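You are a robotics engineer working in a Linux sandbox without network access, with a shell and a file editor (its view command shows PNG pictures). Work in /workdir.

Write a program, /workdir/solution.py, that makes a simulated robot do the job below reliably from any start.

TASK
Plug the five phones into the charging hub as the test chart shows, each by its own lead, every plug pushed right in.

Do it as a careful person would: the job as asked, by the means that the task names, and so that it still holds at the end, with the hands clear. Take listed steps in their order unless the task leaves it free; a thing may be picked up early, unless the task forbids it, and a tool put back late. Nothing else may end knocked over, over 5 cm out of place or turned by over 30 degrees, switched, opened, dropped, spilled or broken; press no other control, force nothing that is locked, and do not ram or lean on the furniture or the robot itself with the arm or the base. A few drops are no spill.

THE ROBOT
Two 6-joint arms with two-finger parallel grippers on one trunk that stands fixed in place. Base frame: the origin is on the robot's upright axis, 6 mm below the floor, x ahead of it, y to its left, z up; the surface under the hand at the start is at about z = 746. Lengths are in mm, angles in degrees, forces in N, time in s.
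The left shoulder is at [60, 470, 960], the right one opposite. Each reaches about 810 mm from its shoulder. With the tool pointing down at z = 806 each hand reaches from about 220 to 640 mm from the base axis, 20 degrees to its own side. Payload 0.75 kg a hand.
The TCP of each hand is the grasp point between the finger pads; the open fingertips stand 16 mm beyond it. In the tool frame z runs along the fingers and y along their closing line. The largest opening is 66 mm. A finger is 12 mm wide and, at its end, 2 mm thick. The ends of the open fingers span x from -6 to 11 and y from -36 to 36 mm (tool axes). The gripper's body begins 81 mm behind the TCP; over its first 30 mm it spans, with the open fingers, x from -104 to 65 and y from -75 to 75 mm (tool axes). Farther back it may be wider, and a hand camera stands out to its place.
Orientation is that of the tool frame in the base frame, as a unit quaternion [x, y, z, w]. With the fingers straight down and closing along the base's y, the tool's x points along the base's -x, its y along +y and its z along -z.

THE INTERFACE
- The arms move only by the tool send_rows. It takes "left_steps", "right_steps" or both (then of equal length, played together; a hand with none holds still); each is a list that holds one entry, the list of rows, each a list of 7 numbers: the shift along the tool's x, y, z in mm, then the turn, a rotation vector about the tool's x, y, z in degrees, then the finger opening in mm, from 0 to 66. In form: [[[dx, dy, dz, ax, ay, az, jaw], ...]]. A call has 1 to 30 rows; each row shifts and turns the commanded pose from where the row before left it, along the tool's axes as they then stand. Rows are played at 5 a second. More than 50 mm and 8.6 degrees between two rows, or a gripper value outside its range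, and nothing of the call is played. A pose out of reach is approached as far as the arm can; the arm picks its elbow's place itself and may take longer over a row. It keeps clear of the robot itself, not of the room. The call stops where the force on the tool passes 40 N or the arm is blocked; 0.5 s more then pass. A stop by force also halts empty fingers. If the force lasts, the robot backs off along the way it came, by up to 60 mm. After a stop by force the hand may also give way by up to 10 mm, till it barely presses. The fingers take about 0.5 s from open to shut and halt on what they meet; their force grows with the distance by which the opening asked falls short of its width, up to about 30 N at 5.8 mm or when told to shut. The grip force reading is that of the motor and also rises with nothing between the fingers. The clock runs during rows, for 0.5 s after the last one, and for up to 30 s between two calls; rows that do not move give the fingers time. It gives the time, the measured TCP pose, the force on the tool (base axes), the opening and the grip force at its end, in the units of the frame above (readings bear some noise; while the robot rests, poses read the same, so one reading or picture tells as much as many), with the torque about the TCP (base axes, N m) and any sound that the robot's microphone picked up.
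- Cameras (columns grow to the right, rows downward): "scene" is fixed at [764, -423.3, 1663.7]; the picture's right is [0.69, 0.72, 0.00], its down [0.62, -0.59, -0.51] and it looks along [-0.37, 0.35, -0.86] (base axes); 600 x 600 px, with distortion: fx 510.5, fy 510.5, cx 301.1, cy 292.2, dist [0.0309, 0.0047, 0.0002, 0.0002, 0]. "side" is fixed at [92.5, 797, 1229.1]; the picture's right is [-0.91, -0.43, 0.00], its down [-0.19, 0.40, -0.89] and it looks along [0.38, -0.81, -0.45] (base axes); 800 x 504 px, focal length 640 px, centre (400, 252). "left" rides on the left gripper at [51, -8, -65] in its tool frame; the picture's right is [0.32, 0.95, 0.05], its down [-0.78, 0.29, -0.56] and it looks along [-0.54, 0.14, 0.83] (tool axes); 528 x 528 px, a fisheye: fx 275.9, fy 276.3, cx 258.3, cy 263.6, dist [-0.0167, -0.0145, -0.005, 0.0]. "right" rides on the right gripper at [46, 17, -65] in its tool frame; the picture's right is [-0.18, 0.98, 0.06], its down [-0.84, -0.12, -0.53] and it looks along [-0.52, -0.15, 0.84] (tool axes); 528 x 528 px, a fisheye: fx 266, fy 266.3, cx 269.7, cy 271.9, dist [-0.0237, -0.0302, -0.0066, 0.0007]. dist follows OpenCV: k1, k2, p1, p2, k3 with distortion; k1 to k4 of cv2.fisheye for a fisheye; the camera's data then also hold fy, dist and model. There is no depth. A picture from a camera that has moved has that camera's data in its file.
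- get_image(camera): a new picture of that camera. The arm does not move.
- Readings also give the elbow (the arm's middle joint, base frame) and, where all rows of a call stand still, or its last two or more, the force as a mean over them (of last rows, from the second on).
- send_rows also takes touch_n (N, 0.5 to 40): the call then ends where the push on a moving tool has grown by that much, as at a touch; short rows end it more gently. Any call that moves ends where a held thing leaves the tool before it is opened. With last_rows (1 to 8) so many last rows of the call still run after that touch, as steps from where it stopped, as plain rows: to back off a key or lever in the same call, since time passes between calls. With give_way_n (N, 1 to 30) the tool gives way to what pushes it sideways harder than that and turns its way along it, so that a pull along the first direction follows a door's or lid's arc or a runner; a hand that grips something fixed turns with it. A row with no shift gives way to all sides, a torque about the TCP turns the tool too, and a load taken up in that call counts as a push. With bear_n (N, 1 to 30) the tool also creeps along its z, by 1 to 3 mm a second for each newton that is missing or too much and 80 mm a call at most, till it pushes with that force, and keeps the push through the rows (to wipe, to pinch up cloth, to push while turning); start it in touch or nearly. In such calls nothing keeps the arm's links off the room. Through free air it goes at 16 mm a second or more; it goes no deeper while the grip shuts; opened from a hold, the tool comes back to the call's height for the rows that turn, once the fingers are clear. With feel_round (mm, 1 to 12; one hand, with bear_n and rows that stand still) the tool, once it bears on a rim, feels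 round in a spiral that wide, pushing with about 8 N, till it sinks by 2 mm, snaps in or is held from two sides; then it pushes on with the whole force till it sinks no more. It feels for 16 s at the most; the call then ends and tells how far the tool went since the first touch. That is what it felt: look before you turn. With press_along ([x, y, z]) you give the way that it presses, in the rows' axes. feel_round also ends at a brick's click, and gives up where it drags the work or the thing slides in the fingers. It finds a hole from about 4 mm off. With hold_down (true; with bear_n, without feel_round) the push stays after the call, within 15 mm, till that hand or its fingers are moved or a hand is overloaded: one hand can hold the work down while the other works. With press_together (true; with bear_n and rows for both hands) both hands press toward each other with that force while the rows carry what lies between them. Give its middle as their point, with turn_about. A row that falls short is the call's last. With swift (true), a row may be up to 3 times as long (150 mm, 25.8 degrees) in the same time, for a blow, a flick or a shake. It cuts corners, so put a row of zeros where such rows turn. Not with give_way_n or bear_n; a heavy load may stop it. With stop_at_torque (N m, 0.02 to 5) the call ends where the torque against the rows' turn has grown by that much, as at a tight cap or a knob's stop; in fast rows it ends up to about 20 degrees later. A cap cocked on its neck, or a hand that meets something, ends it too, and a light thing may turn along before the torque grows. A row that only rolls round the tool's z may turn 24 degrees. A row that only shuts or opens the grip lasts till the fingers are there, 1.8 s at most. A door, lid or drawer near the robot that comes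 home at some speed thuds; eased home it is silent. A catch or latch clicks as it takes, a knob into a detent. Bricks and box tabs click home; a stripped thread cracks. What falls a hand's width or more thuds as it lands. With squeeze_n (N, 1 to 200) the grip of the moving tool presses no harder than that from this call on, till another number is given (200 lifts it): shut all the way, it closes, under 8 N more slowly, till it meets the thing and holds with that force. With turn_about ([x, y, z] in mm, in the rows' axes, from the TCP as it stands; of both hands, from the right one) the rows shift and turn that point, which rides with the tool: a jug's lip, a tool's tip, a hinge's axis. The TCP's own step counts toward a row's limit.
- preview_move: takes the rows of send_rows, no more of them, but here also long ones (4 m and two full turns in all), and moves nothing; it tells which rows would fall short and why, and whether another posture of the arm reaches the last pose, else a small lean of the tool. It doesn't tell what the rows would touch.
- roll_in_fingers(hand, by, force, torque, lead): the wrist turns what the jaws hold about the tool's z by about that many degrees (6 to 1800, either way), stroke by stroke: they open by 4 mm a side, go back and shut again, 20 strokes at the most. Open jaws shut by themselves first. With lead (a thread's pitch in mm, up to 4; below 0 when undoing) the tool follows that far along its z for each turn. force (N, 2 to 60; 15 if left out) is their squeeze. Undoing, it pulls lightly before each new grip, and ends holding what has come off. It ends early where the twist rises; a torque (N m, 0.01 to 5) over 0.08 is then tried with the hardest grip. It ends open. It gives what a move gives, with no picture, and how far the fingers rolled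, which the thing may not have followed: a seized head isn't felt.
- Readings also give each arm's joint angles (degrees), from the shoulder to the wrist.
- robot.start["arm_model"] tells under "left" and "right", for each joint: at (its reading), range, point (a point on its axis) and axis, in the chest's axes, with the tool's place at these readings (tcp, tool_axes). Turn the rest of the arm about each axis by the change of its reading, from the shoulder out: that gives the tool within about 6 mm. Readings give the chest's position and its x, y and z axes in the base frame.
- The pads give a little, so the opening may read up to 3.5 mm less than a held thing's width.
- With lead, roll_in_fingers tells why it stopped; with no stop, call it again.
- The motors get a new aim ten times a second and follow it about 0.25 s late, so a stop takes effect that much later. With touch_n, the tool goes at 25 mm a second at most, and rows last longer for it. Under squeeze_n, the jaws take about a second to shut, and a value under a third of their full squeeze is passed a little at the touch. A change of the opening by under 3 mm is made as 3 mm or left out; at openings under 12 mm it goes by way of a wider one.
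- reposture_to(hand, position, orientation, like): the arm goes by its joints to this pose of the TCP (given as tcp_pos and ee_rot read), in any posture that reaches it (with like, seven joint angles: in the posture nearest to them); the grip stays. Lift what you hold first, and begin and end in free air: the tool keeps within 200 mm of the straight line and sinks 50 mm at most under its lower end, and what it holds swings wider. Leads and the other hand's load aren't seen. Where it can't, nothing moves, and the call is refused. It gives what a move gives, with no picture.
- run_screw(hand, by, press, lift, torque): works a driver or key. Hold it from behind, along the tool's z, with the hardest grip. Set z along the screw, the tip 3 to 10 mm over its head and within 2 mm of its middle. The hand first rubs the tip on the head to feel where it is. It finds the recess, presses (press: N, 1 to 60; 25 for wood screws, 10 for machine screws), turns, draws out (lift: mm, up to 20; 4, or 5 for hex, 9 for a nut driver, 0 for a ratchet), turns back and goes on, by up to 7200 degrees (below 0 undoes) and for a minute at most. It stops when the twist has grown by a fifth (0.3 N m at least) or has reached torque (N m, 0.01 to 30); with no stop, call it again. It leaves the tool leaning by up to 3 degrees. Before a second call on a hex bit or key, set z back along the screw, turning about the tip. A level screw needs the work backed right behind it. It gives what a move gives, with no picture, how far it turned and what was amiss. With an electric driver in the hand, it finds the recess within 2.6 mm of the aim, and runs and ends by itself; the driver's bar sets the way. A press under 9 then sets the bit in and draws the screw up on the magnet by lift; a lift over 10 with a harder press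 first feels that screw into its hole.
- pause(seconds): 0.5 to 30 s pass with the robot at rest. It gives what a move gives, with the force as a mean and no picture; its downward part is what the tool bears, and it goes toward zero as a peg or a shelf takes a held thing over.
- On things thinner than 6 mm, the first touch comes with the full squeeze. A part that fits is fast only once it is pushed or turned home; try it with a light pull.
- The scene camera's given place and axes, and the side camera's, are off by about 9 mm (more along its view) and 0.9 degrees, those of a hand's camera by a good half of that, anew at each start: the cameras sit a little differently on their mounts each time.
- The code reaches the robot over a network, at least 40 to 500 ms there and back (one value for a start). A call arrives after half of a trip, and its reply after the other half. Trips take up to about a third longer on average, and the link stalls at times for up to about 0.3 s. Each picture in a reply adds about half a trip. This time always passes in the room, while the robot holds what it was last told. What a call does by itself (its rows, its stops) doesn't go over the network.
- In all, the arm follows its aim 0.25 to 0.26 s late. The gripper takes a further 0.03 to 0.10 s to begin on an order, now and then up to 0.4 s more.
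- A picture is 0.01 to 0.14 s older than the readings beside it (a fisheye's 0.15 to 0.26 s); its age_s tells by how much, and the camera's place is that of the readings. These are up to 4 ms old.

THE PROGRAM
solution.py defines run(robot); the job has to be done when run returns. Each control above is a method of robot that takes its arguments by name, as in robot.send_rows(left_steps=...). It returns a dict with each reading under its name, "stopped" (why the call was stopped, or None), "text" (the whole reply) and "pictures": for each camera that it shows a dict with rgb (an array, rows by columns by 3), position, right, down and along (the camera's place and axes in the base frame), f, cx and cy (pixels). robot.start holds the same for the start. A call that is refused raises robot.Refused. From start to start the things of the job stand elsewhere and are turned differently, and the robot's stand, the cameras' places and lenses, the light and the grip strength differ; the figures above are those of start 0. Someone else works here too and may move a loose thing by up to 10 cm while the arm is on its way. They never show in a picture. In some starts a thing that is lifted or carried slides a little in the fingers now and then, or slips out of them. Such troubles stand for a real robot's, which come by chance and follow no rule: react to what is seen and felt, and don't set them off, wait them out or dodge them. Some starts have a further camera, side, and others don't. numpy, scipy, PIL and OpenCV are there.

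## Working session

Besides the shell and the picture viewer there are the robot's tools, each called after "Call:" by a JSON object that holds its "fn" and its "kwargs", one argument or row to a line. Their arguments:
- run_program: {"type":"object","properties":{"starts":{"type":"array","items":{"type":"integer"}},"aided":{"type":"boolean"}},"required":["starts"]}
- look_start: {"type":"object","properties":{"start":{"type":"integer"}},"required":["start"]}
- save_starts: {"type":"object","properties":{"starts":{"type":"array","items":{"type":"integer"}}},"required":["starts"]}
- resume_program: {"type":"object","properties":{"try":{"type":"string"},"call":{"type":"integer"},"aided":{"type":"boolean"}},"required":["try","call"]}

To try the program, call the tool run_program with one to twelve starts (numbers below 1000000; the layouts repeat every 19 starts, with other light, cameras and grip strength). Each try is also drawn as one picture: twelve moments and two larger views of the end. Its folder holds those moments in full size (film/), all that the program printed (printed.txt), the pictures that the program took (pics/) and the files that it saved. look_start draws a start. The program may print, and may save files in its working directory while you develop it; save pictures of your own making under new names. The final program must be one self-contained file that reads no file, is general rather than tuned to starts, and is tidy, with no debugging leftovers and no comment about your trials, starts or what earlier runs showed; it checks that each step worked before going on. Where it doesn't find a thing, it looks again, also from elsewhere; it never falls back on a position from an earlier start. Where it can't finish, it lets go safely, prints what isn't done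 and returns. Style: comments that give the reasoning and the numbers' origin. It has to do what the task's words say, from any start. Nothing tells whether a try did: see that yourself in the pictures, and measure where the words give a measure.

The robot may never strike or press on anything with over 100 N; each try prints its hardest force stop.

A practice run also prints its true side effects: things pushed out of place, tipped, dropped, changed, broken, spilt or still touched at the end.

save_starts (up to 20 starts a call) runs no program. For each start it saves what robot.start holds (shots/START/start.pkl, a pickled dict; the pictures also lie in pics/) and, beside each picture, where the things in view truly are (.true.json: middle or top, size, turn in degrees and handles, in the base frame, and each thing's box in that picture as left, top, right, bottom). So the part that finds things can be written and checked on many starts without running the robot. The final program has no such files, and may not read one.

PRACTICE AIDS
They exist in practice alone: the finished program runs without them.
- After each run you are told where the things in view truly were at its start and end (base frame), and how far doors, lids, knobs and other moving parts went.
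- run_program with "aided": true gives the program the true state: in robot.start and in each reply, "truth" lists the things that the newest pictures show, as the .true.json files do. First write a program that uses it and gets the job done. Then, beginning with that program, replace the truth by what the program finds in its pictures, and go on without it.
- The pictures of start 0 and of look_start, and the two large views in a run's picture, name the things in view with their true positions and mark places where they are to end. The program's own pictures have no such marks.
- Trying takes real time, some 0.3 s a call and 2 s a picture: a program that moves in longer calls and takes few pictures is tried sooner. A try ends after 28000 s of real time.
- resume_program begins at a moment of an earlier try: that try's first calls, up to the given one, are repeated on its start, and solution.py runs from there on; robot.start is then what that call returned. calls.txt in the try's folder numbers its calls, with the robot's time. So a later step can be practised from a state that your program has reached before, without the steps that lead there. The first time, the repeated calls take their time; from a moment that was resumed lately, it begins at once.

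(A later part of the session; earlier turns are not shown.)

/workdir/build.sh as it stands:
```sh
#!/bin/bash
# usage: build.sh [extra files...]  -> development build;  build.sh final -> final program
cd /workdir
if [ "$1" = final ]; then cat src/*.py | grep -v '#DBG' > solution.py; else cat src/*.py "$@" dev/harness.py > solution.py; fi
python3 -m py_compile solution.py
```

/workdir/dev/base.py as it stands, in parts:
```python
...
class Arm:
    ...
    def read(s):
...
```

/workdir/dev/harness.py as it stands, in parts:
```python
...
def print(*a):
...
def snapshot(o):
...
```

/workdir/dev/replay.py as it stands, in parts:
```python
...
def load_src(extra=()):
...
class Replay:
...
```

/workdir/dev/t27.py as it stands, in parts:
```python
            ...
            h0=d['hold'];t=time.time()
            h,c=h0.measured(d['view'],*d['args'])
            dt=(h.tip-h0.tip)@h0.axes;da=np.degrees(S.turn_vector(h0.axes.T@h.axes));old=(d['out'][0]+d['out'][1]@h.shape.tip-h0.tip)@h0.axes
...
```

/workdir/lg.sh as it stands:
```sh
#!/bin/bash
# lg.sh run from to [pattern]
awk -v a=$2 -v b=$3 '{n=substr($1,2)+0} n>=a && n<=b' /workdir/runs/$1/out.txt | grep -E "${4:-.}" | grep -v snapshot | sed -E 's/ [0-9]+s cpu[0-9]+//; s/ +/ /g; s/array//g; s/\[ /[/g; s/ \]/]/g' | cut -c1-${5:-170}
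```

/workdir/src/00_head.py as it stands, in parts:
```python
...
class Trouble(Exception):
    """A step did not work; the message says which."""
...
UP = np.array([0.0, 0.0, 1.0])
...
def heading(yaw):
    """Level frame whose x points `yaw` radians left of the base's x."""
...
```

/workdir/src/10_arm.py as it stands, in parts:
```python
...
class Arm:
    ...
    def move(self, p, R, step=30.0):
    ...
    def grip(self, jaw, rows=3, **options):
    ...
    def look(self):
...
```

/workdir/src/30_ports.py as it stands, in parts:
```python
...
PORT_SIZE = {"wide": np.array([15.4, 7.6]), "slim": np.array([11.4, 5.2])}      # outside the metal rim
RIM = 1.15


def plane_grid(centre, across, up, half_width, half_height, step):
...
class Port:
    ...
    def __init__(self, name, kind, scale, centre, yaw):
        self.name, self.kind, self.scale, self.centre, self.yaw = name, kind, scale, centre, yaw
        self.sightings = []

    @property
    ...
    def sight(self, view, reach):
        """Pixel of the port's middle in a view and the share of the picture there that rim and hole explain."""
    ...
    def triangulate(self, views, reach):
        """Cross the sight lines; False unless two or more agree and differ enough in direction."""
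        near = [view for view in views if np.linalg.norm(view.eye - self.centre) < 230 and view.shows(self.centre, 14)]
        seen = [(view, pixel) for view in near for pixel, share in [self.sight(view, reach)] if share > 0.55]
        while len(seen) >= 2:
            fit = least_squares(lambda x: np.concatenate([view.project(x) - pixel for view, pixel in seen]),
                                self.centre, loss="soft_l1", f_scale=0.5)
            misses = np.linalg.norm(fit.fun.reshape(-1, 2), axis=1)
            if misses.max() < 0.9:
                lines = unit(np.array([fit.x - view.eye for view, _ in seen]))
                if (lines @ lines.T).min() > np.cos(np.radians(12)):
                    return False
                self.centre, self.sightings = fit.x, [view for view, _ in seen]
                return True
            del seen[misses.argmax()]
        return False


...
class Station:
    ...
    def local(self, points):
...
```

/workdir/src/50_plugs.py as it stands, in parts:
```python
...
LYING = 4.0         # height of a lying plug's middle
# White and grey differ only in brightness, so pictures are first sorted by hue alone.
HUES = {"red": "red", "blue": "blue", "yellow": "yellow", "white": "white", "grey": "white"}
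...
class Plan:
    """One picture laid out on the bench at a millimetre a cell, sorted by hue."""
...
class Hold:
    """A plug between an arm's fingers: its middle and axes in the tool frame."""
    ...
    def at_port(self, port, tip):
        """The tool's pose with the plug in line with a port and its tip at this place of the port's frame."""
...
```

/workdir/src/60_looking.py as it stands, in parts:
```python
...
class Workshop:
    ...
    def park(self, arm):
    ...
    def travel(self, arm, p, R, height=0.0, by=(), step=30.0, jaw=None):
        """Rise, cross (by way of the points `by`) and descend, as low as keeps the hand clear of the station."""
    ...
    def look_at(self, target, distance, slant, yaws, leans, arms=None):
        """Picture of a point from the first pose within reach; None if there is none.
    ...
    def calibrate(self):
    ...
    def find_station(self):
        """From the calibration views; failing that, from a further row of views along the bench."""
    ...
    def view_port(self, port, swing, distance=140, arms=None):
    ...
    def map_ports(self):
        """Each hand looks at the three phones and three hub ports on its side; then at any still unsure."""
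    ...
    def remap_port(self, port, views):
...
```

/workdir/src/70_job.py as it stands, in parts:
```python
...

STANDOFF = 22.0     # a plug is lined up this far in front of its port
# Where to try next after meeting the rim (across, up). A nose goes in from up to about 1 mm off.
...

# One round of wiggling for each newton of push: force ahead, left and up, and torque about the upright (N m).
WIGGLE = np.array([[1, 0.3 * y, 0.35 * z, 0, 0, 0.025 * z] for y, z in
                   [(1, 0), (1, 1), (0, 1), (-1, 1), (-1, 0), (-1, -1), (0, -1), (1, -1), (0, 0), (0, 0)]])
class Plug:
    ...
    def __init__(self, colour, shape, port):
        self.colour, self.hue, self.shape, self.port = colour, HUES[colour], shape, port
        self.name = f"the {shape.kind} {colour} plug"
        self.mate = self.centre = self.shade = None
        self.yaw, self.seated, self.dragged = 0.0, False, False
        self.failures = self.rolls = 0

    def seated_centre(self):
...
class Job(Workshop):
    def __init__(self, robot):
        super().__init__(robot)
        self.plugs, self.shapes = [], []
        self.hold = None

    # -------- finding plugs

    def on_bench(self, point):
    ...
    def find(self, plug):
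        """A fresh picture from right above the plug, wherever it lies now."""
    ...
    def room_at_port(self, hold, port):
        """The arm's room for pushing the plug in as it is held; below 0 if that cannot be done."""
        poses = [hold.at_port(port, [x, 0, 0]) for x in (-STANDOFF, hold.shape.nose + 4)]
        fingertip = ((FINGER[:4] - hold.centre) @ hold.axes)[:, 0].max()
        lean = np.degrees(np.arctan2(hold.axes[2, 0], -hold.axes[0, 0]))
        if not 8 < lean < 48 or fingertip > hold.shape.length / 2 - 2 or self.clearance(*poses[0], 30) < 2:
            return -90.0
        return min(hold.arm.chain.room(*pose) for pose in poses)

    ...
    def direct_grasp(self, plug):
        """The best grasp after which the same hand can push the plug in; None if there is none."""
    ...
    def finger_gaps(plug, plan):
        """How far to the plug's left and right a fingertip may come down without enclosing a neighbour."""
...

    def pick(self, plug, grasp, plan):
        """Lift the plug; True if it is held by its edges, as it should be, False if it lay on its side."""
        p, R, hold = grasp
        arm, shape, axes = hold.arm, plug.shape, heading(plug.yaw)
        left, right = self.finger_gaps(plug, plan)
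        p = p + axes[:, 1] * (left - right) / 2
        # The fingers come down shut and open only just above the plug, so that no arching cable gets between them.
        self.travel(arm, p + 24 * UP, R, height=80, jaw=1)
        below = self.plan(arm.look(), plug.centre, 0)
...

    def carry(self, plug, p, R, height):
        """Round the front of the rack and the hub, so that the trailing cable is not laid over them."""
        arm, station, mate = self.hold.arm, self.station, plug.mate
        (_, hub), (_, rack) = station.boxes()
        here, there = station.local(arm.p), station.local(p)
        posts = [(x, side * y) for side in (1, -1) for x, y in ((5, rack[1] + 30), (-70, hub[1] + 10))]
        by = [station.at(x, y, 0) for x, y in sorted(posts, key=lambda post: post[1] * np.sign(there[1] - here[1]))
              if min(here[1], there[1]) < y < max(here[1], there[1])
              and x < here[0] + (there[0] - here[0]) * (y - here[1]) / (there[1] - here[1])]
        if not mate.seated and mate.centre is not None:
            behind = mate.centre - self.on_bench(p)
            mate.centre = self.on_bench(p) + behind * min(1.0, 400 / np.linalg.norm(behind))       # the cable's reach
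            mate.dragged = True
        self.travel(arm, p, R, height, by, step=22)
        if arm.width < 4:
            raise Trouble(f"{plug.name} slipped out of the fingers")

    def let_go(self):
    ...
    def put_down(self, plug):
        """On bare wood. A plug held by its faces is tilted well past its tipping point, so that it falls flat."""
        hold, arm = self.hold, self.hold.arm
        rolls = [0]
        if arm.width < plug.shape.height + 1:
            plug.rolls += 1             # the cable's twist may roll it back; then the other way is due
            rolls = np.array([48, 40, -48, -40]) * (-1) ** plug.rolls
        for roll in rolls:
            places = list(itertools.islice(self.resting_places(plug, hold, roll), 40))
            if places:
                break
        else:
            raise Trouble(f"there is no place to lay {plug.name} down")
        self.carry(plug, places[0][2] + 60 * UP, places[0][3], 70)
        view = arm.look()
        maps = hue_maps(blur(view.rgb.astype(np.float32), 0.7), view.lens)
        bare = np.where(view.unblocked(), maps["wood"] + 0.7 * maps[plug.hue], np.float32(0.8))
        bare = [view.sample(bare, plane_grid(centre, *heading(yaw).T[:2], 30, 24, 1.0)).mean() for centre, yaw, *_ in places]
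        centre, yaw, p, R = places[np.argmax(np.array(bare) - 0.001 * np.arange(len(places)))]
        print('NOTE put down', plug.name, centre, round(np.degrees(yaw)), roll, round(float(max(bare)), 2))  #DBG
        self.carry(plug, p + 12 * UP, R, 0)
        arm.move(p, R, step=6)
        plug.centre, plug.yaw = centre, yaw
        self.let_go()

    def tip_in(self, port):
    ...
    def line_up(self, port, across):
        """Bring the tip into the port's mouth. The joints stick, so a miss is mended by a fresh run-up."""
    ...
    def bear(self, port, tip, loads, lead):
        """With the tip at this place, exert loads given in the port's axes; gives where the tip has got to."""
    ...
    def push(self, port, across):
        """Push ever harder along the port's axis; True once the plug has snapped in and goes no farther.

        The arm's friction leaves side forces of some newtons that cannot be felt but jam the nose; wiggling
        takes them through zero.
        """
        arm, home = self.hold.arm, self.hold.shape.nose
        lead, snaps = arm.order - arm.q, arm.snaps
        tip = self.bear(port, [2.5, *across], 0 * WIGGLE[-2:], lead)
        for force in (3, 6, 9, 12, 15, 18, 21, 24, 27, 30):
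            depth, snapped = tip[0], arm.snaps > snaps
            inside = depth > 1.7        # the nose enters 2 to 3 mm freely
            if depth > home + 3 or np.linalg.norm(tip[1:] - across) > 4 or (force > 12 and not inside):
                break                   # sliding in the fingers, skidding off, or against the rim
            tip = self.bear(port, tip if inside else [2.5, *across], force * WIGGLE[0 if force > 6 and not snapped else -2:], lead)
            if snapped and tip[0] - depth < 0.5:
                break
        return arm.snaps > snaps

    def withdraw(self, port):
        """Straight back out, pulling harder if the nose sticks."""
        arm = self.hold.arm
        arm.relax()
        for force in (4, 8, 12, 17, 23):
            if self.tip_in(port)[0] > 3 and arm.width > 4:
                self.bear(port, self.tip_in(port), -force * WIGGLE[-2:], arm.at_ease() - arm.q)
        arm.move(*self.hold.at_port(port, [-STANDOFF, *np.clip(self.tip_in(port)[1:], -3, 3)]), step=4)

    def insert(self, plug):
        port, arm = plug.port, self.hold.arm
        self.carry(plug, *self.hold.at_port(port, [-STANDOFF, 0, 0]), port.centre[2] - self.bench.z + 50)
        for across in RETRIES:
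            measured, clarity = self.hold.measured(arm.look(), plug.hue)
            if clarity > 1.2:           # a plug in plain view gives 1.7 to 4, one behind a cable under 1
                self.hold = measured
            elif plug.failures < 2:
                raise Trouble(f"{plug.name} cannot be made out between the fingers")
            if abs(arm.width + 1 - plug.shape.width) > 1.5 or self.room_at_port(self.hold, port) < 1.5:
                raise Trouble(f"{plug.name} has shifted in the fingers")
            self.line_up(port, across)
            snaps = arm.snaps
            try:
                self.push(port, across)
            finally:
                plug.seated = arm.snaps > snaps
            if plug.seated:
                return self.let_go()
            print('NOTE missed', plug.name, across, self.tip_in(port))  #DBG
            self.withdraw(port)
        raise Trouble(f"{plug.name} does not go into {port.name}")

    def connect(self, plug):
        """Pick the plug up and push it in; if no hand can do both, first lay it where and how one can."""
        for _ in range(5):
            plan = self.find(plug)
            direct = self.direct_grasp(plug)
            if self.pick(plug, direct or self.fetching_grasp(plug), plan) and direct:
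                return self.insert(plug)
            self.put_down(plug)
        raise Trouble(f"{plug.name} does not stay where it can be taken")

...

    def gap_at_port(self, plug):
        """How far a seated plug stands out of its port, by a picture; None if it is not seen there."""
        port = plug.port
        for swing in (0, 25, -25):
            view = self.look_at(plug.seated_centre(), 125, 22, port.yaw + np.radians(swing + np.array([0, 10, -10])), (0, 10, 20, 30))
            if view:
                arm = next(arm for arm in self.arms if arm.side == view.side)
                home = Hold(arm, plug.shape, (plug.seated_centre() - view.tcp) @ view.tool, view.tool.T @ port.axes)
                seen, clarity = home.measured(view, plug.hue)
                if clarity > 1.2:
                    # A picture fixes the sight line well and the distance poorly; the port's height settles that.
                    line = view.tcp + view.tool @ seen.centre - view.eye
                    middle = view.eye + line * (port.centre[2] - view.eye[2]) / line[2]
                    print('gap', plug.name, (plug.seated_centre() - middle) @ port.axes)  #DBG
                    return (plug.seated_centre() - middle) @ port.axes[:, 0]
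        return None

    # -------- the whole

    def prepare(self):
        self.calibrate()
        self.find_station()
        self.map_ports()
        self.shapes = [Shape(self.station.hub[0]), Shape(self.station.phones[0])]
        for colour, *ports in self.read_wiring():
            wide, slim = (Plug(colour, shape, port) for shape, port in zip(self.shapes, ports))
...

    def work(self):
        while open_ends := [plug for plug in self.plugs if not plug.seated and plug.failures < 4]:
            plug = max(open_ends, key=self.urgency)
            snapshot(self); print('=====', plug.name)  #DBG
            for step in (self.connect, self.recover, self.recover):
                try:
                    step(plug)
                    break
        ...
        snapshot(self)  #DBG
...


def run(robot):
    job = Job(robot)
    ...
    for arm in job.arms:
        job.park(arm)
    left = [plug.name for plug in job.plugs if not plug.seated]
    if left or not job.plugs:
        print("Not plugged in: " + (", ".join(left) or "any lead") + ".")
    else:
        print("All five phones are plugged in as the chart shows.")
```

View /workdir/v/a.png

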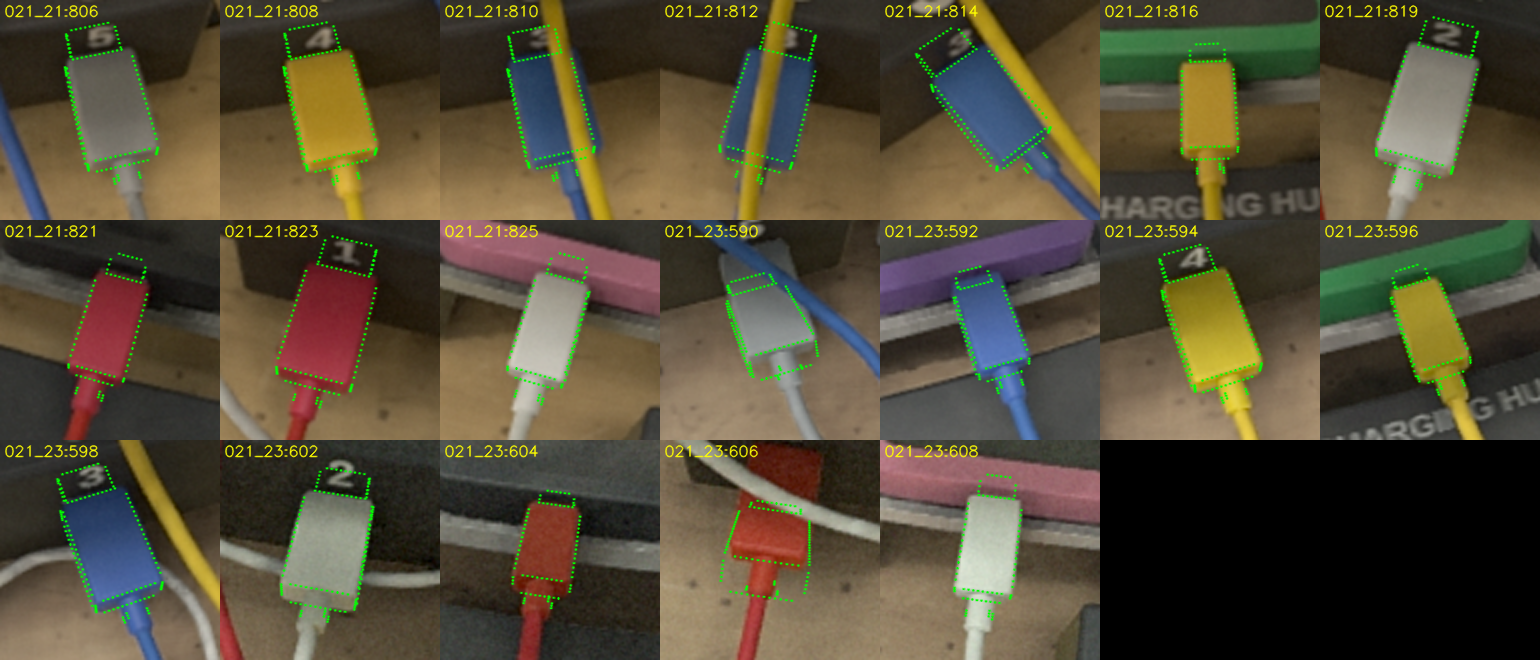

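```bash
cd /workdir; python3 - <<'E'
p='/workdir/src/70_job.py';s=open(p).read()
def rep(a,b):
    global s
    assert s.count(a)==1,(s.count(a),a)
    s=s.replace(a,b)
def between(a,b,new):
    global s
    i=s.index(a);j=s.index(b,i);s=s[:i]+new+s[j:]
between("STANDOFF = 22.0","# One round of wiggling",'''# How far in front of its port a held plug is measured: there its tip shows against something plain.
STANDOFF = {"wide": 22.0, "slim": 48.0}
# Where to try in turn after meeting the rim (across, up). A nose goes in from up to about 1 mm off.
RETRIES = [(0, 0), (0, 0.9), (0, -0.9), (1.2, 0), (-1.2, 0), (0, 2), (0, -2)]
''')
rep("for x in (-STANDOFF, hold.shape.nose + 4)]","for x in (-STANDOFF[port.kind], hold.shape.nose + 4)]")
rep("        self.hold = None\n\n    # -------- finding","        self.taken = self.hold = None       # the plug in hand as it was picked up, and as it was last seen\n\n    # -------- finding")
between("    def pick(self","    def carry(",'''    def take(self, plug, grasp, left=5.0, right=5.0):
        """Grip the plug; True if it is held by its edges, as it should be, False if it lay on its side."""
        p, R, hold = grasp
        arm, shape, axes = hold.arm, plug.shape, heading(plug.yaw)
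        p = p + axes[:, 1] * (left - right) / 2
        opening = shape.width + left + right + 18 * abs(R[:, 1] @ axes[:, 0])
        arm.grip(opening, rows=1)
        aim = p.copy()
        for _ in range(3):
            arm.move(aim + 11 * UP, R, step=6)
            miss = (arm.p - p) @ axes[:, :2]
            print('   above', (arm.p - p) @ axes)  #DBG
            if abs(miss[0]) < 2.5 and abs(miss[1]) < 0.4 * min(left, right):
                break
            aim -= 0.6 * axes[:, :2] @ miss
            arm.move(aim + 22 * UP, R, step=10)
        for _ in range(3):
            aim[2] -= 1.0
            arm.move(aim, R, step=4)
            if arm.p[2] < p[2] + 1.0:
                break
        arm.grip(0, rows=5)
        print('   shut', (arm.p - p) @ axes, arm.width, round(shape.width, 1))  #DBG
        flat, on_side = (-2.4 < arm.width - size < 0.2 for size in (shape.width, shape.height))     # the pads give 1 mm
        if not (flat or on_side):
            if abs(arm.width + 1 - plug.mate.shape.width) < 1 and not plug.mate.seated:
                plug.centre, plug.mate.centre = plug.mate.centre, plug.centre       # it is the other end
            arm.grip(max(opening, arm.width + 4))
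            arm.move(p + 35 * UP, R, step=12)
            raise Trouble(f"{plug.name} was not gripped cleanly")
        hold.centre += (p - arm.p) @ R * [1, 0, 1]
        self.taken = self.hold = hold
        return flat

    def pick(self, plug, grasp, plan):
        p, R, hold = grasp
        left, right = self.finger_gaps(plug, plan)
        # The fingers come down shut and open only just above the plug, so that no arching cable gets between them.
        self.travel(hold.arm, p + heading(plug.yaw) @ [0, (left - right) / 2, 24], R, height=80, jaw=1)
        below = self.plan(hold.arm.look(), plug.centre, 0)
        middle = np.s_[Plan.HALF + 2:-Plan.HALF - 2, Plan.HALF + 2:-Plan.HALF - 2]
        print('pick', hold.arm.side, 'gaps', left, right, 'hue', np.array([below.maps[plug.hue][middle].mean(), below.known[middle].mean()]), 'z', R[:, 2] @ heading(plug.yaw), 'q', np.degrees(hold.arm.q).round())  #DBG
        if below.maps["wood"][middle].mean() > 0.7:
            raise Trouble(f"{plug.name} has been moved")
        flat = self.take(plug, grasp, left, right)
        hold.arm.move(p + 35 * UP, R, step=12)
        return flat

''')
rep("        hold, arm = self.hold, self.hold.arm\n        rolls = [0]","        hold, arm = self.taken, self.hold.arm\n        rolls = [0]")
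between("        tip = self.bear(port, [2.5, *across], 0","    def withdraw",'''        tip = self.bear(port, [2.5, *across], 0 * WIGGLE[-2:], lead)
        depths = [tip[0]]
        for force in (3, 6, 9, 12, 15, 18, 21, 24, 27, 30):
            snapped = arm.snaps > snaps
            # Against the rim, the tip gives less than a millimetre from 3 to 12 N; a harder push would buckle there.
            on_rim = force > 12 and not snapped and depths[-1] - depths[1] < 0.14 * force
            if on_rim or tip[0] > home + 4 or np.linalg.norm(tip[1:] - across) > 4:
                break
            loads = force * WIGGLE[0 if force > 6 and not snapped else -2:]
            tip = self.bear(port, tip if tip[0] > 1.7 else [2.5, *across], loads, lead)
            depths.append(tip[0])
            if snapped and depths[-1] - depths[-2] < 0.5:
                break

''')
rep('"""Push ever harder along the port\'s axis; True once the plug has snapped in and goes no farther.','"""Push ever harder along the port\'s axis, till the plug has snapped in and goes no farther.')
rep("[-STANDOFF, *np.clip","[-STANDOFF[port.kind], *np.clip")
between("    def insert(self","    def connect(",'''    def seat(self, plug, across):
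        """Push, and let go if the plug was heard to snap in; else draw back."""
        arm, snaps = self.hold.arm, self.hold.arm.snaps
        try:
            self.push(plug.port, across)
        finally:
            plug.seated = arm.snaps > snaps
        if plug.seated:
            self.let_go()
        else:
            print('NOTE missed', plug.name, across, self.tip_in(plug.port))  #DBG
            self.withdraw(plug.port)
        return plug.seated

    def insert(self, plug):
        port, arm = plug.port, self.hold.arm
        for across in RETRIES:
            measured, clarity = self.hold.measured(arm.look(), plug.hue)
            if clarity > CLEAR:
                self.hold = measured
            elif plug.failures < 2:
                raise Trouble(f"{plug.name} cannot be made out between the fingers")
            slid = np.linalg.norm(self.hold.centre - self.taken.centre) > 6
            if slid or abs(arm.width + 1 - plug.shape.width) > 1.5 or self.room_at_port(self.hold, port) < 1.5:
                raise Trouble(f"{plug.name} has shifted in the fingers")
            self.line_up(port, across)
            if self.seat(plug, across):
                return
        port.doubtful = True
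        raise Trouble(f"{plug.name} does not go into {port.name}")

    def push_again(self, plug, gap):
        """Grip a plug that stands partly out of its port, and push it home."""
        port = plug.port
        plug.centre = plug.seated_centre() + port.axes @ [-gap, 0, LYING - plug.shape.height / 2]
        plug.yaw = port.yaw
        grasp = self.direct_grasp(plug)
        if not grasp:
            raise Trouble(f"{plug.name} cannot be gripped at {port.name}")
        self.travel(grasp[2].arm, grasp[0] + 24 * UP, grasp[1], height=110, jaw=1)
        self.take(plug, grasp)
        if not self.seat(plug, self.tip_in(port)[1:]):
            self.insert(plug)

''')
rep('''        for _ in range(5):
            plan = self.find(plug)
''','''        port, gap, plug.gap = plug.port, plug.gap, 0.0
        if gap:
            return self.push_again(plug, gap)
        if port.doubtful:
            port.doubtful = False
            self.remap_port(port, [])
        for _ in range(5):
            plan = self.find(plug)
''')
rep('''and direct:
                return self.insert(plug)''','''and direct:
                height = port.centre[2] - self.bench.z + 50
                self.carry(plug, *self.hold.at_port(port, [-STANDOFF[port.kind], 0, 0]), height)
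                return self.insert(plug)''')
rep("self.yaw, self.seated, self.dragged = 0.0, False, False","self.yaw, self.gap, self.seated, self.dragged = 0.0, 0.0, False, False")
between("    def gap_at_port(","    # -------- the whole",'''    def check(self, plug):
        """Look whether a plug is still right in, for a cable that was caught since may have drawn it out."""
        port, gaps = plug.port, []
        for swing, lean in ((0, 0), (-35, 10), (35, 10), (0, 25)):
            yaws = port.yaw + np.radians(swing + np.array([0, 10, -10]))
            view = self.look_at(plug.seated_centre(), 125, 22, yaws, (lean, lean + 10, lean + 20))
            if view:
                home = Hold(None, plug.shape, (plug.seated_centre() - view.tcp) @ view.tool, view.tool.T @ port.axes)
                seen, clarity = home.measured(view, plug.hue, in_port=True)
                # A picture fixes the sight line well and the distance poorly; the port's height settles that.
                line = view.tcp + view.tool @ seen.centre - view.eye
                middle = view.eye + line * (port.centre[2] - view.eye[2]) / line[2]
                print('gap', plug.name, (plug.seated_centre() - middle) @ port.axes)  #DBG
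                if clarity > CLEAR:
                    gaps.append((plug.seated_centre() - middle) @ port.axes[:, 0])
                    if gaps[-1] < 1.0:          # as near to flush as a picture can tell
                        return
        if len(gaps) > 1:
            plug.seated, plug.gap = False, np.median(gaps)
        else:
            view = self.view_port(port, 0)
            plug.seated = not view or port.sight(view, [3, 3])[1] < PLAIN
            plug.centre, plug.dragged = self.on_bench(port.centre - 120 * port.axes[:, 0]), True
        plug.failures += not plug.seated
        print('NOTE check', plug.name, plug.seated, gaps)  #DBG

''')
between("    def work(self","def run(",'''    def open_ends(self):
        return [plug for plug in self.plugs if not plug.seated and plug.failures < 6]

    def work(self):
        while self.open_ends():
            plug = max(self.open_ends(), key=self.urgency)
            snapshot(self); print('=====', plug.name)  #DBG
            for step in (self.connect, self.recover, self.recover):
                try:
                    step(plug)
                    break
                except Trouble as trouble:
                    print(f"Trying again: {trouble}.")
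            plug.failures += not plug.seated
            if not self.open_ends():
                snapshot(self); print('===== check')  #DBG
                for plug in sorted(self.plugs, key=lambda plug: plug.port.centre[1]):
                    if plug.seated:
                        self.check(plug)


''')
rep('''        job.park(arm)
''','''        try:
            job.park(arm)
        except Trouble as trouble:
            print(f"Not parked: {trouble}.")
''')
open(p,'w').write(s)
p='/workdir/src/30_ports.py';s=open(p).read()
rep("        self.sightings = []\n","        self.sightings, self.doubtful = [], False\n")
rep("RIM = 1.15\n","RIM = 1.15\nPLAIN = 0.55        # an empty port explains about 0.9 of the picture there, other things under 0.5\n")
rep("if share > 0.55]","if share > PLAIN]")
open(p,'w').write(s)
p='/workdir/src/50_plugs.py';s=open(p).read()
rep("# White and grey differ","CLEAR = 2.3         # a plug in plain view has a clarity of 2.7 to 5, one behind a cable about 2 or less\n# White and grey differ")
open(p,'w').write(s)
E
cd dev; sed -i "s/h,c=h0.measured(d\['view'\],\*d\['args'\])/h,c=h0.measured(d['view'],d['args'][0],by!='insert')/" t27.py;  python3 t27.py gap_at_port 021_start21:810,812,814,825 021_start23:590,592,606 | cut -c1-60; cat > t28.py <<'E'
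from replay import *
S=load_src(); S.snapshot=lambda o:None
for run in sys.argv[1:]:
    rob=Replay(run);w=S.Job(rob)
    try:
        w.calibrate();w.find_station();print([round(p.scale,3) for p in w.station.hub[:1]]);w.remap_port=lambda p,v:print('remap',p.name,len(p.sightings));w.map_ports()
    except (S.Trouble,End) as e:print(e)
    print([round(p.scale,3) for p in (w.station.hub[0],w.station.phones[0])],[(w.station.local(p.centre).round(1),len(p.sightings)) for p in w.station.hub])
E
python3 t28.py 021_start19 021_start29
```

```text
021_21:810   1.78 [ 1.   0.7 -2.6] [-5.  2. -1.] old [ 2.2  
021_21:812   0.72 [-0.1 -0.7 -0.1] [ 0.  2. -3.] old [-0.  -
021_21:814   3.30 [ 1.1  0.8 -1.1] [-5. -0. -1.] old [ 2.   
021_21:825   4.37 [-0.3  0.7  1.2] [ 1. -1. -1.] old [0.8 0.
021_23:590   2.42 [-0.3  0.6 -0.1] [-3.  1. -1.] old [ -8.6 
021_23:592   3.62 [0.7 0.5 0.2] [-2.  2. -1.] old [-0.4  0.2
021_23:606   1.06 [ 0.2 -0.2 -0.1] [ 0.  1. -1.] old [-16.4 
[np.float64(0.914)]
remap hub port 1 0
remap hub port 2 2
remap hub port 4 0
remap hub port 5 0
[np.float64(0.917), np.float64(0.956)] [(array([ -0. , 102.1,  22.9]), 0), (array([-0. , 51.1, 22.7]), 2), (array([ 0. ,  0. , 22.6]), 3), (array([  0. , -51.1,  22.5]), 0), (array([   0. , -102.1,   22.4]), 0)]
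[np.float64(1.001)]
remap hub port 1 0
remap hub port 2 0
remap hub port 3 0
remap hub port 4 0
remap hub port 5 0
remap phone 5 2
[np.float64(1.001), np.float64(0.985)] [(array([  0. , 111.5,  24.8]), 0), (array([ 0. , 55.8, 24.8]), 0), (array([ 0. ,  0. , 24.8]), 0), (array([ -0. , -55.8,  24.8]), 0), (array([  -0. , -111.5,   24.8]), 0)]
```

```bash
cd /workdir && ./build.sh
```

```text
(no output)
```

Call:
{"fn": "run_program", "kwargs": {
  "starts": [19,20,22,24,25,26]
}}

```text
start 19: the program ran to its end; ended at 1681 s after 860 calls; force stops 0; side effects: none; picture: runs/022_start19/film.png
truly, at the start (base frame, mm): red test lead middle [470.0, 300.0, 749.0]; wide red plug middle [592.0, 390.0, 750.0], turned -76.0 degrees; slim red plug middle [546.0, 339.0, 750.0], turned -24.0 degrees; white test lead middle [299.0, 282.0, 751.0]; wide white plug middle [404.0, 209.0, 750.0], turned -137.0 degrees; slim white plug middle [379.0, 200.0, 750.0], turned -152.0 degrees; blue test lead middle [403.0, -213.0, 749.0]; wide blue plug middle [539.0, -276.0, 750.0], turned -122.0 degrees; slim blue plug middle [429.0, -325.0, 750.0], turned -165.0 degrees; yellow test lead middle [343.0, 326.0, 749.0]; wide yellow plug middle [398.0, 385.0, 750.0], turned -91.0 degrees; slim yellow plug middle [464.0, 407.0, 750.0], turned -70.0 degrees; grey test lead middle [608.0, -371.0, 748.0]; slim grey plug middle [724.0, -282.0, 750.0], turned -41.0 degrees; green phone middle [570.0, -40.0, 813.0], turned -84.0 degrees; pink phone middle [553.0, 121.0, 813.0], turned -84.0 degrees
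truly, at the end (base frame, mm): red test lead middle [370.0, -33.0, 767.0]; wide red plug middle [414.0, 46.0, 769.0], turned -84.0 degrees; slim red plug middle [483.0, 31.0, 812.0], turned -83.0 degrees; white test lead middle [390.0, -40.0, 777.0]; wide white plug middle [420.0, -5.0, 769.0], turned -83.0 degrees; slim white plug middle [419.0, -34.0, 774.0], turned -110.0 degrees; blue test lead middle [367.0, -147.0, 765.0]; wide blue plug middle [425.0, -56.0, 769.0], turned -82.0 degrees; slim blue plug middle [500.0, -129.0, 812.0], turned -84.0 degrees; yellow test lead middle [357.0, -60.0, 767.0]; wide yellow plug middle [430.0, -106.0, 769.0], turned -83.0 degrees; slim yellow plug middle [491.0, -47.0, 813.0], turned -85.0 degrees; grey test lead middle [373.0, -241.0, 768.0]; wide grey plug middle [436.0, -157.0, 769.0], turned -85.0 degrees; slim grey plug middle [508.0, -209.0, 812.0], turned -82.0 degrees; orange phone middle [587.0, -200.0, 813.0], turned -84.0 degrees

start 20: the program ran to its end; ended at 1771 s after 882 calls; force stops 0; side effects: none; picture: runs/022_start20/film.png
truly, at the start (base frame, mm): red test lead middle [501.0, 209.0, 739.0]; wide red plug middle [635.0, 270.0, 741.0], turned -66.0 degrees; slim red plug middle [604.0, 221.0, 740.0], turned -65.0 degrees; white test lead middle [332.0, 171.0, 739.0]; wide white plug middle [398.0, 252.0, 741.0], turned -61.0 degrees; slim white plug middle [453.0, 251.0, 740.0], turned -53.0 degrees; blue test lead middle [292.0, -272.0, 739.0]; wide blue plug middle [438.0, -244.0, 741.0], turned -84.0 degrees; slim blue plug middle [386.0, -302.0, 740.0], turned -66.0 degrees; yellow test lead middle [403.0, 383.0, 739.0]; wide yellow plug middle [476.0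, 403.0, 741.0], turned -116.0 degrees; slim yellow plug middle [560.0, 392.0, 740.0], turned -78.0 degrees; grey test lead middle [358.0, -452.0, 739.0]; wide grey plug middle [471.0, -381.0, 741.0], turned -79.0 degrees; slim grey plug middle [486.0, -469.0, 740.0], turned -99.0 degrees; purple phone middle [570.0, -131.0, 807.0], turned -94.0 degrees
truly, at the end (base frame, mm): red test lead middle [360.0, 23.0, 761.0]; wide red plug middle [435.0, 77.0, 761.0], turned -94.0 degrees; slim red plug middle [498.0, 46.0, 806.0], turned -94.0 degrees; white test lead middle [383.0, 47.0, 757.0]; wide white plug middle [431.0, 21.0, 761.0], turned -94.0 degrees; slim white plug middle [504.0, 132.0, 806.0], turned -93.0 degrees; blue test lead middle [341.0, -105.0, 760.0]; wide blue plug middle [427.0, -35.0, 761.0], turned -93.0 degrees; slim blue plug middle [485.0, -125.0, 806.0], turned -95.0 degrees; yellow test lead middle [403.0, 383.0, 739.0]; wide yellow plug middle [476.0, 403.0, 741.0], turned -116.0 degrees; slim yellow plug middle [560.0, 392.0, 740.0], turned -78.0 degrees; grey test lead middle [340.0, -219.0, 762.0]; wide grey plug middle [419.0, -147.0, 761.0], turned -93.0 degrees; slim grey plug middle [479.0, -211.0, 807.0], turned -91.0 degrees; orange phone middle [564.0, -217.0, 807.0], turned -94.0 degrees

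start 22: the program ran to its end; ended at 1862 s after 750 calls; force stops 3, the hardest at 43 N; side effects: none; picture: runs/022_start22/film.png
truly, at the start (base frame, mm): red test lead middle [396.0, 341.0, 747.0]; wide red plug middle [514.0, 393.0, 749.0], turned -62.0 degrees; slim red plug middle [492.0, 363.0, 747.0], turned -117.0 degrees; white test lead middle [339.0, 108.0, 746.0]; wide white plug middle [356.0, 235.0, 748.0], turned -16.0 degrees; slim white plug middle [429.0, 206.0, 747.0], turned -32.0 degrees; blue test lead middle [272.0, -235.0, 746.0]; wide blue plug middle [423.0, -219.0, 748.0], turned -75.0 degrees; slim blue plug middle [347.0, -239.0, 747.0], turned -72.0 degrees; yellow test lead middle [290.0, 521.0, 747.0]; wide yellow plug middle [407.0, 474.0, 748.0], turned -93.0 degrees; slim yellow plug middle [366.0, 431.0, 747.0], turned -154.0 degrees; grey test lead middle [440.0, -349.0, 746.0]; wide grey plug middle [554.0, -266.0, 748.0], turned -54.0 degrees; slim grey plug middle [563.0, -385.0, 747.0], turned -101.0 degrees; pink phone middle [499.0, 137.0, 808.0], turned -87.0 degrees
truly, at the end (base frame, mm): red test lead middle [291.0, 88.0, 775.0]; wide red plug middle [353.0, 82.0, 768.0], turned -85.0 degrees; slim red plug middle [426.0, 54.0, 808.0], turned -86.0 degrees; white test lead middle [317.0, 58.0, 765.0]; wide white plug middle [356.0, 28.0, 768.0], turned -89.0 degrees; slim white plug middle [422.0, 133.0, 807.0], turned -88.0 degrees; blue test lead middle [337.0, -30.0, 762.0]; wide blue plug middle [359.0, -28.0, 768.0], turned -85.0 degrees; slim blue plug middle [434.0, -102.0, 808.0], turned -88.0 degrees; yellow test lead middle [272.0, -5.0, 760.0]; wide yellow plug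 middle [264.0, 156.0, 748.0], turned -17.0 degrees; slim yellow plug middle [430.0, -24.0, 808.0], turned -87.0 degrees; grey test lead middle [297.0, -207.0, 765.0]; wide grey plug middle [364.0, -138.0, 768.0], turned -87.0 degrees; slim grey plug middle [438.0, -181.0, 808.0], turned -86.0 degrees; orange phone middle [516.0, -177.0, 808.0], turned -87.0 degrees

start 24: the program ran to its end; ended at 1512 s after 773 calls; force stops 2, the hardest at 42 N; side effects: none; picture: runs/022_start24/film.png
truly, at the start (base frame, mm): red test lead middle [531.0, 392.0, 734.0]; wide red plug middle [638.0, 346.0, 735.0], turned -87.0 degrees; slim red plug middle [654.0, 377.0, 734.0], turned -84.0 degrees; white test lead middle [422.0, 172.0, 733.0]; wide white plug middle [436.0, 306.0, 735.0], turned -1.0 degrees; slim white plug middle [497.0, 254.0, 734.0], turned -10.0 degrees; blue test lead middle [383.0, -219.0, 733.0]; wide blue plug middle [484.0, -131.0, 735.0], turned -52.0 degrees; slim blue plug middle [513.0, -259.0, 734.0], turned -109.0 degrees; yellow test lead middle [418.0, 501.0, 733.0]; wide yellow plug middle [532.0, 498.0, 735.0], turned -118.0 degrees; slim yellow plug middle [546.0, 474.0, 734.0], turned -84.0 degrees; grey test lead middle [381.0, -329.0, 733.0]; wide grey plug middle [515.0, -331.0, 735.0], turned -114.0 degrees; slim grey plug middle [475.0, -424.0, 734.0], turned -106.0 degrees; pink phone middle [594.0, 207.0, 798.0], turned -83.0 degrees
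truly, at the end (base frame, mm): red test lead middle [402.0, 84.0, 753.0]; wide red plug middle [455.0, 131.0, 754.0], turned -82.0 degrees; slim red plug middle [524.0, 115.0, 798.0], turned 97.0 degrees; white test lead middle [412.0, 91.0, 749.0]; wide white plug middle [461.0, 80.0, 754.0], turned -85.0 degrees; slim white plug middle [514.0, 198.0, 797.0], turned -84.0 degrees; blue test lead middle [400.0, -58.0, 754.0]; wide blue plug middle [468.0, 27.0, 754.0], turned -83.0 degrees; slim blue plug middle [543.0, -47.0, 798.0], turned -83.0 degrees; yellow test lead middle [395.0, 122.0, 747.0]; wide yellow plug middle [417.0, 307.0, 735.0], turned -20.0 degrees; slim yellow plug middle [534.0, 34.0, 797.0], turned -83.0 degrees; grey test lead middle [412.0, -152.0, 754.0]; wide grey plug middle [481.0, -79.0, 754.0], turned -83.0 degrees; slim grey plug middle [553.0, -129.0, 798.0], turned -83.0 degrees; pink phone middle [595.0, 207.0, 798.0], turned -83.0 degrees

start 25: the program ran to its end; ended at 978 s after 486 calls; force stops 0; side effects: none; picture: runs/022_start25/film.png
truly, at the start (base frame, mm): red test lead middle [490.0, 285.0, 751.0]; wide red plug middle [620.0, 304.0, 752.0], turned -83.0 degrees; slim red plug middle [606.0, 230.0, 751.0], turned -105.0 degrees; white test lead middle [432.0, 259.0, 750.0]; wide white plug middle [550.0, 179.0, 752.0], turned -165.0 degrees; slim white plug middle [463.0, 172.0, 751.0], turned -80.0 degrees; blue test lead middle [440.0, -312.0, 752.0]; wide blue plug middle [522.0, -330.0, 752.0], turned -151.0 degrees; slim blue plug middle [569.0, -346.0, 751.0], turned -147.0 degrees; yellow test lead middle [648.0, 413.0, 750.0]; wide yellow plug middle [756.0, 394.0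, 752.0], turned -142.0 degrees; slim yellow plug middle [737.0, 290.0, 751.0], turned -130.0 degrees; grey test lead middle [427.0, -479.0, 750.0]; wide grey plug middle [509.0, -446.0, 752.0], turned -96.0 degrees; slim grey plug middle [580.0, -477.0, 751.0], turned -77.0 degrees; purple phone middle [569.0, -169.0, 815.0], turned -94.0 degrees
truly, at the end (base frame, mm): red test lead middle [362.0, 47.0, 772.0]; wide red plug middle [435.0, 32.0, 772.0], turned -96.0 degrees; slim red plug middle [500.0, 0.0, 815.0], turned -94.0 degrees; white test lead middle [368.0, 68.0, 775.0]; wide white plug middle [431.0, -22.0, 772.0], turned -95.0 degrees; slim white plug middle [506.0, 82.0, 815.0], turned -93.0 degrees; blue test lead middle [410.0, -73.0, 767.0]; wide blue plug middle [427.0, -77.0, 772.0], turned -94.0 degrees; slim blue plug middle [488.0, -163.0, 815.0], turned -95.0 degrees; yellow test lead middle [357.0, -127.0, 769.0]; wide yellow plug middle [423.0, -131.0, 772.0], turned -94.0 degrees; slim yellow plug middle [494.0, -81.0, 815.0], turned -94.0 degrees; grey test lead middle [336.0, -237.0, 769.0]; wide grey plug middle [419.0, -185.0, 772.0], turned -94.0 degrees; slim grey plug middle [482.0, -246.0, 814.0], turned -93.0 degrees; orange phone middle [563.0, -251.0, 815.0], turned -94.0 degrees

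start 26: the program ran to its end; ended at 1272 s after 589 calls; force stops 1, the hardest at 40 N; side effects: none; picture: runs/022_start26/film.png
truly, at the start (base frame, mm): red test lead middle [337.0, 349.0, 735.0]; wide red plug middle [421.0, 450.0, 738.0], turned -57.0 degrees; slim red plug middle [443.0, 414.0, 737.0], turned -57.0 degrees; white test lead middle [403.0, 443.0, 737.0]; wide white plug middle [523.0, 405.0, 738.0], turned -117.0 degrees; slim white plug middle [503.0, 368.0, 737.0], turned -117.0 degrees; blue test lead middle [369.0, -238.0, 735.0]; wide blue plug middle [398.0, -129.0, 738.0], turned -49.0 degrees; slim blue plug middle [472.0, -139.0, 737.0], turned -27.0 degrees; yellow test lead middle [432.0, 526.0, 735.0]; wide yellow plug middle [551.0, 482.0, 738.0], turned -102.0 degrees; slim yellow plug middle [540.0, 465.0, 737.0], turned -120.0 degrees; grey test lead middle [571.0, -255.0, 735.0]; wide grey plug middle [709.0, -285.0, 738.0], turned -122.0 degrees; slim grey plug middle [653.0, -337.0, 737.0], turned -92.0 degrees; pink phone middle [558.0, 252.0, 802.0], turned -86.0 degrees
truly, at the end (base frame, mm): red test lead middle [342.0, 126.0, 759.0]; wide red plug middle [413.0, 185.0, 758.0], turned -86.0 degrees; slim red plug middle [481.0, 161.0, 802.0], turned -84.0 degrees; white test lead middle [345.0, 200.0, 756.0]; wide white plug middle [417.0, 130.0, 758.0], turned -88.0 degrees; slim white plug middle [475.0, 246.0, 802.0], turned -85.0 degrees; blue test lead middle [345.0, -7.0, 756.0]; wide blue plug middle [420.0, 74.0, 758.0], turned -86.0 degrees; slim blue plug middle [491.0, -7.0, 802.0], turned -85.0 degrees; yellow test lead middle [354.0, 99.0, 772.0]; wide yellow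 plug middle [423.0, 18.0, 758.0], turned -87.0 degrees; slim yellow plug middle [486.0, 78.0, 803.0], turned 93.0 degrees; grey test lead middle [362.0, -120.0, 757.0]; wide grey plug middle [427.0, -38.0, 758.0], turned -86.0 degrees; slim grey plug middle [497.0, -91.0, 803.0], turned -85.0 degrees; pink phone middle [559.0, 252.0, 802.0], turned -86.0 degrees
```

```bash
cd /workdir && cat > sm.sh <<'E'
#!/bin/bash
# summary of runs: sm.sh 019
for d in /workdir/runs/$1*; do echo "## $(basename $d) $(tail -1 $d/out.txt | cut -c1-110)"; grep -E "Trying|Stopping|REFUSED|Trace|NOTE" $d/out.txt | sed -E 's/ [0-9]+s cpu[0-9]+//; s/Trying again: //; s/NOTE //; s/the //g; s/ plug//; s/ +/ /g; s/\[ /[/; s/\. 7[0-9][0-9]\.[0-9 ]*\]/]/; s/arm was stopped \(stopped in row [0-9]+ \([a-z]+ hand\)/STOP/' | cut -c1-72 | head -${2:-12}; done
E
./sm.sh 022 22
```

```text
## 022_start19 [860 1681s cpu128] Not plugged in: the slim white plug.
[125] put down wide yellow [330. 60] 25 0 1.0
[171] put down wide blue [450. -270] -50 0 1.0
[208] slim yellow has been moved.
[213] slim yellow has been moved.
[288] slim white was not found.
[330] slim white was not found.
[404] missed slim red (0, 0) [1.11 -0.77 -1.96]
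[422] missed slim red (0, 0.9) [0.86 -1.93 -1.24]
[436] missed slim red (0, -0.9) [0.33 -1.28 -3.69]
[480] missed wide red (0, 0) [0.92 -3.75 -0.44]
[536] missed wide white (0, 0) [0.76 -1.74 -0.86]
[555] missed wide white (0, 0.9) [1.32 -2.19 0.15]
[567] missed wide white (0, -0.9) [0.34 -0.57 -1.1 ]
[581] missed wide white (1.2, 0) [0.23 -0.35 -0.81]
[584] wide white has shifted in fingers.
[586] put down wide white [330. -60] -25 0 0.95
[653] missed slim yellow (0, 0) [1.48 2.11 -2.62]
[710] slim white was not found.
[752] slim white was not found.
[794] slim white was not found.
[836] slim white was not found.
## 022_start20 [882 1771s cpu103] Not plugged in: the wide yellow plug, the slim yellow plug.
[222] slim yellow was not found.
[268] slim yellow was not found.
[480] wide yellow was not found.
[520] wide yellow was not found.
[566] slim yellow was not found.
[612] slim yellow was not found.
[652] wide yellow was not found.
[692] wide yellow was not found.
[738] slim yellow was not found.
[784] slim yellow was not found.
[824] wide yellow was not found.
[864] wide yellow was not found.
## 022_start22 [750 1862s cpu106] Not plugged in: the wide yellow plug.
[194] put down wide yellow [270. 150] 50 0 0.96
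[246] wide yellow was not found.
[290] wide yellow was not found.
[300] left STOP: force on tool passed its limit at 41 N (readings are fr
[311] left STOP: force on tool passed its limit at 42 N (readings are fr
[381] put down wide grey [450. -300] -25 0 1.0
[524] wide yellow was not found.
[570] wide yellow was not found.
[582] left STOP: force on tool passed its limit at 43 N (readings are fr
[596] put down slim white [390. 240] 50 0 1.0
[622] missed slim white (0, 0) [-1.73 -3.45 -2.11]
[682] wide yellow was not found.
[726] wide yellow was not found.
## 022_start24 [773 1512s cpu113] Not plugged in: the wide yellow plug.
[190] missed slim yellow (0, 0) [0.14 -2.49 -3.22]
[202] missed slim yellow (0, 0.9) [0.29 -1.26 -1.24]
[209] missed slim yellow (0, -0.9) [-0.16 -3.42 -3.28]
[226] missed slim yellow (1.2, 0) [3.07 0.23 -4.3 ]
[229] slim yellow has shifted in fingers.
[231] put down slim yellow [390. -60] -25 0 0.96
[245] left STOP: force on tool passed its limit at 42 N (readings are fr
[255] left STOP: force on tool passed its limit at 42 N (readings are fr
[277] missed wide red (0, 0) [1.33 -1.21 -1.32]
[316] missed slim red (0, 0) [1.61 -1.47 -0.78]
[328] missed slim red (0, 0.9) [1.59 -1.24 -0.04]
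[447] wide yellow was not found.
[489] wide yellow was not found.
[512] missed slim yellow (0, 0) [0.31 -1.91 -2.48]
[598] wide yellow was not found.
[642] wide yellow was not found.
[709] wide yellow was not found.
[753] wide yellow was not found.
## 022_start25 [486 978s cpu78] All five phones are plugged in as the chart shows.
[113] put down slim blue [540. -390] -25 0 1.0
[158] put down wide blue [480. -360] -50 0 1.0
[199] put down slim yellow [360. 0] -25 0 1.0
[224] missed slim yellow (0, 0) [0.17 2.86 -0.72]
[257] put down wide yellow [360. 30] 0 0 1.0
[363] missed slim red (0, 0) [0.88 -3.22 -2.42]
## 022_start26 [589 1272s cpu89] All five phones are plugged in as the chart shows.
[142] put down wide blue [330. 0] 25 0 1.0
[214] left STOP: force on tool passed its limit at 40 N (readings are fr
[254] slim yellow was not found.
[318] right arm does not reach [706. -281].
[407] missed slim red (0, 0) [1.58 -0.97 -0.85]
[419] missed slim red (0, 0.9) [1.72 -1.84 -0.24]
[433] missed slim red (0, -0.9) [1.97 -1.12 -2.81]
[537] missed slim yellow (0, 0) [0.82 -2.04 -1.64]
```

```bash
cd /workdir; ./lg.sh 022_start20 0 222 "stock|spot False \[\(" 130 | head -16; ./lg.sh 022_start19 195 260 "spot|pick|====" 150 | head -16;  ./lg.sh 022_start22 194 215 "spot|====" 150 | head -5; ./lg.sh 022_start24 400 420 "spot|====" 150 | head -5; ./lg.sh 022_start26 195 225 . 120 | head -24
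```

```text
[118] stock the wide red plug [637.86 268.56 742.06] 0.83 1.11
[118] stock the slim red plug [607.64 220.3 742.06] 0.81 1.22
[118] stock the wide blue plug [438.83 -243.73 742.06] 0.87 1.06
[118] stock the slim blue plug [387.66 -301.83 742.06] 0.86 1.03
[118] stock the wide yellow plug [478.46 403.97 742.06] 0.84 0.98
[118] stock the slim yellow plug [563.27 391.46 742.06] 0.81 0.92
[118] stock the wide white plug [400.74 251.25 742.06] 0.88 1.01
[118] stock the slim white plug [457.33 250.98 742.06] 0.87 1.02
[118] stock the wide grey plug [471.81 -381.66 742.06] 0.89 1.09
[118] stock the slim grey plug [487.28 -470.22 742.06] 0.86 1.02
[201] ===== the slim yellow plug
[204] spot True [(0.73, 0.78, 1.0, 387.0, 290.0, 103)]
[206] spot True [(0.73, 0.82, 1.02, 387.0, 290.0, 103)]
[208] pick left gaps 6.0 6.0 hue [0.01 1.] z [0.5 0. -0.87] q [40. 37. 95. -22. 72. 152.]
[208] ===== the slim yellow plug
[211] spot True [(0.73, 0.82, 1.01, 387.0, 290.0, 102)]
[213] pick left gaps 6.0 6.0 hue [0.01 1.] z [0.5 0. -0.87] q [40. 37. 95. -22. 72. 151.]
[213] ===== the slim blue plug
[217] spot True [(0.73, 0.82, 0.99, 413.0, -303.0, -46)]
[219] spot True [(0.72, 0.85, 0.99, 413.0, -303.0, -45)]
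[221] pick right gaps 6.0 6.0 hue [1. 1.] z [0.52 -0. -0.86] q [41. 26. 116. -46. 45. 120.]
[244] ===== the slim white plug
[248] spot False [(0.74, 0.61, 1.12, 396.0, 198.0, -12)]
[250] spot False [(0.57, 0.51, 1.13, 391.0, 195.0, 56), (0.49, 0.53, 0.56, 355.0, 206.0, -22), (0.47, 0.52, 0.63, 311.0, 220.0, 15)]
[252] spot False [(0.71, 0.64, 1.06, 397.0, 198.0, -13), (0.49, 0.54, 0.62, 354.0, 208.0, -20), (0.51, 0.55, 0.56, 309.0, 220.0, 14), (0.53, 0.49, 0.3
[254] spot False [(0.62, 0.58, 0.81, 391.0, 188.0, -89), (0.48, 0.52, 0.55, 306.0, 220.0, 14)]
[202] spot False []
[204] spot False []
[206] spot False []
[208] spot True [(0.55, 0.47, 0.78, 270.0, 146.0, 68)]
[210] spot False []
[403] ===== the wide yellow plug
[407] spot False []
[409] spot False []
[411] spot True [(0.71, 0.62, 0.99, 423.0, 359.0, 79)]
[413] spot False []
[195] push 6 [2.29 0.55 -0.31] [-6.03 -1.92 0.6] 11.4
[196] push 9 [3.62 0.36 -0.45] [-9.33 -0.11 -1.4] 11.4
[197] ROBOT: ['heard: snap']
[197] push 12 [6.66 -0.22 -0.04] [-11.48 -0.88 -0.7] 11.4
[198] push 15 [6.74 -0.16 -0.49] [-18. -4.28 -0.6] 11.4
[201] ===== the slim yellow plug
[205] spot True [(0.82, 0.67, 0.97, 554.0, 483.0, -11), (0.65, 0.76, 1.02, 544.0, 465.0, -30)]
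[207] pick left gaps 3.0 6.0 hue [1. 1.] z [0.52 -0. -0.86] q [-7. 32. 110. 56. 23. -86.]
[209] above [-0.62 -0.18 10.04]
[213] ROBOT: ['stopped in row 1 (left hand): the force on the tool passed its limit at 40 N (the readings are from after
[214] Trying again: the left arm was stopped (stopped in row 1 (left hand): the force on the tool passed its limit at 40
[215] ===== the slim yellow plug
[218] spot False [(0.76, 0.58, 1.0, 557.0, 476.0, -27)]
[220] spot False [(0.73, 0.56, 1.0, 558.0, 476.0, -26)]
[222] spot False [(0.54, 0.5, 1.03, 548.0, 474.0, 84)]
[224] spot False []
```

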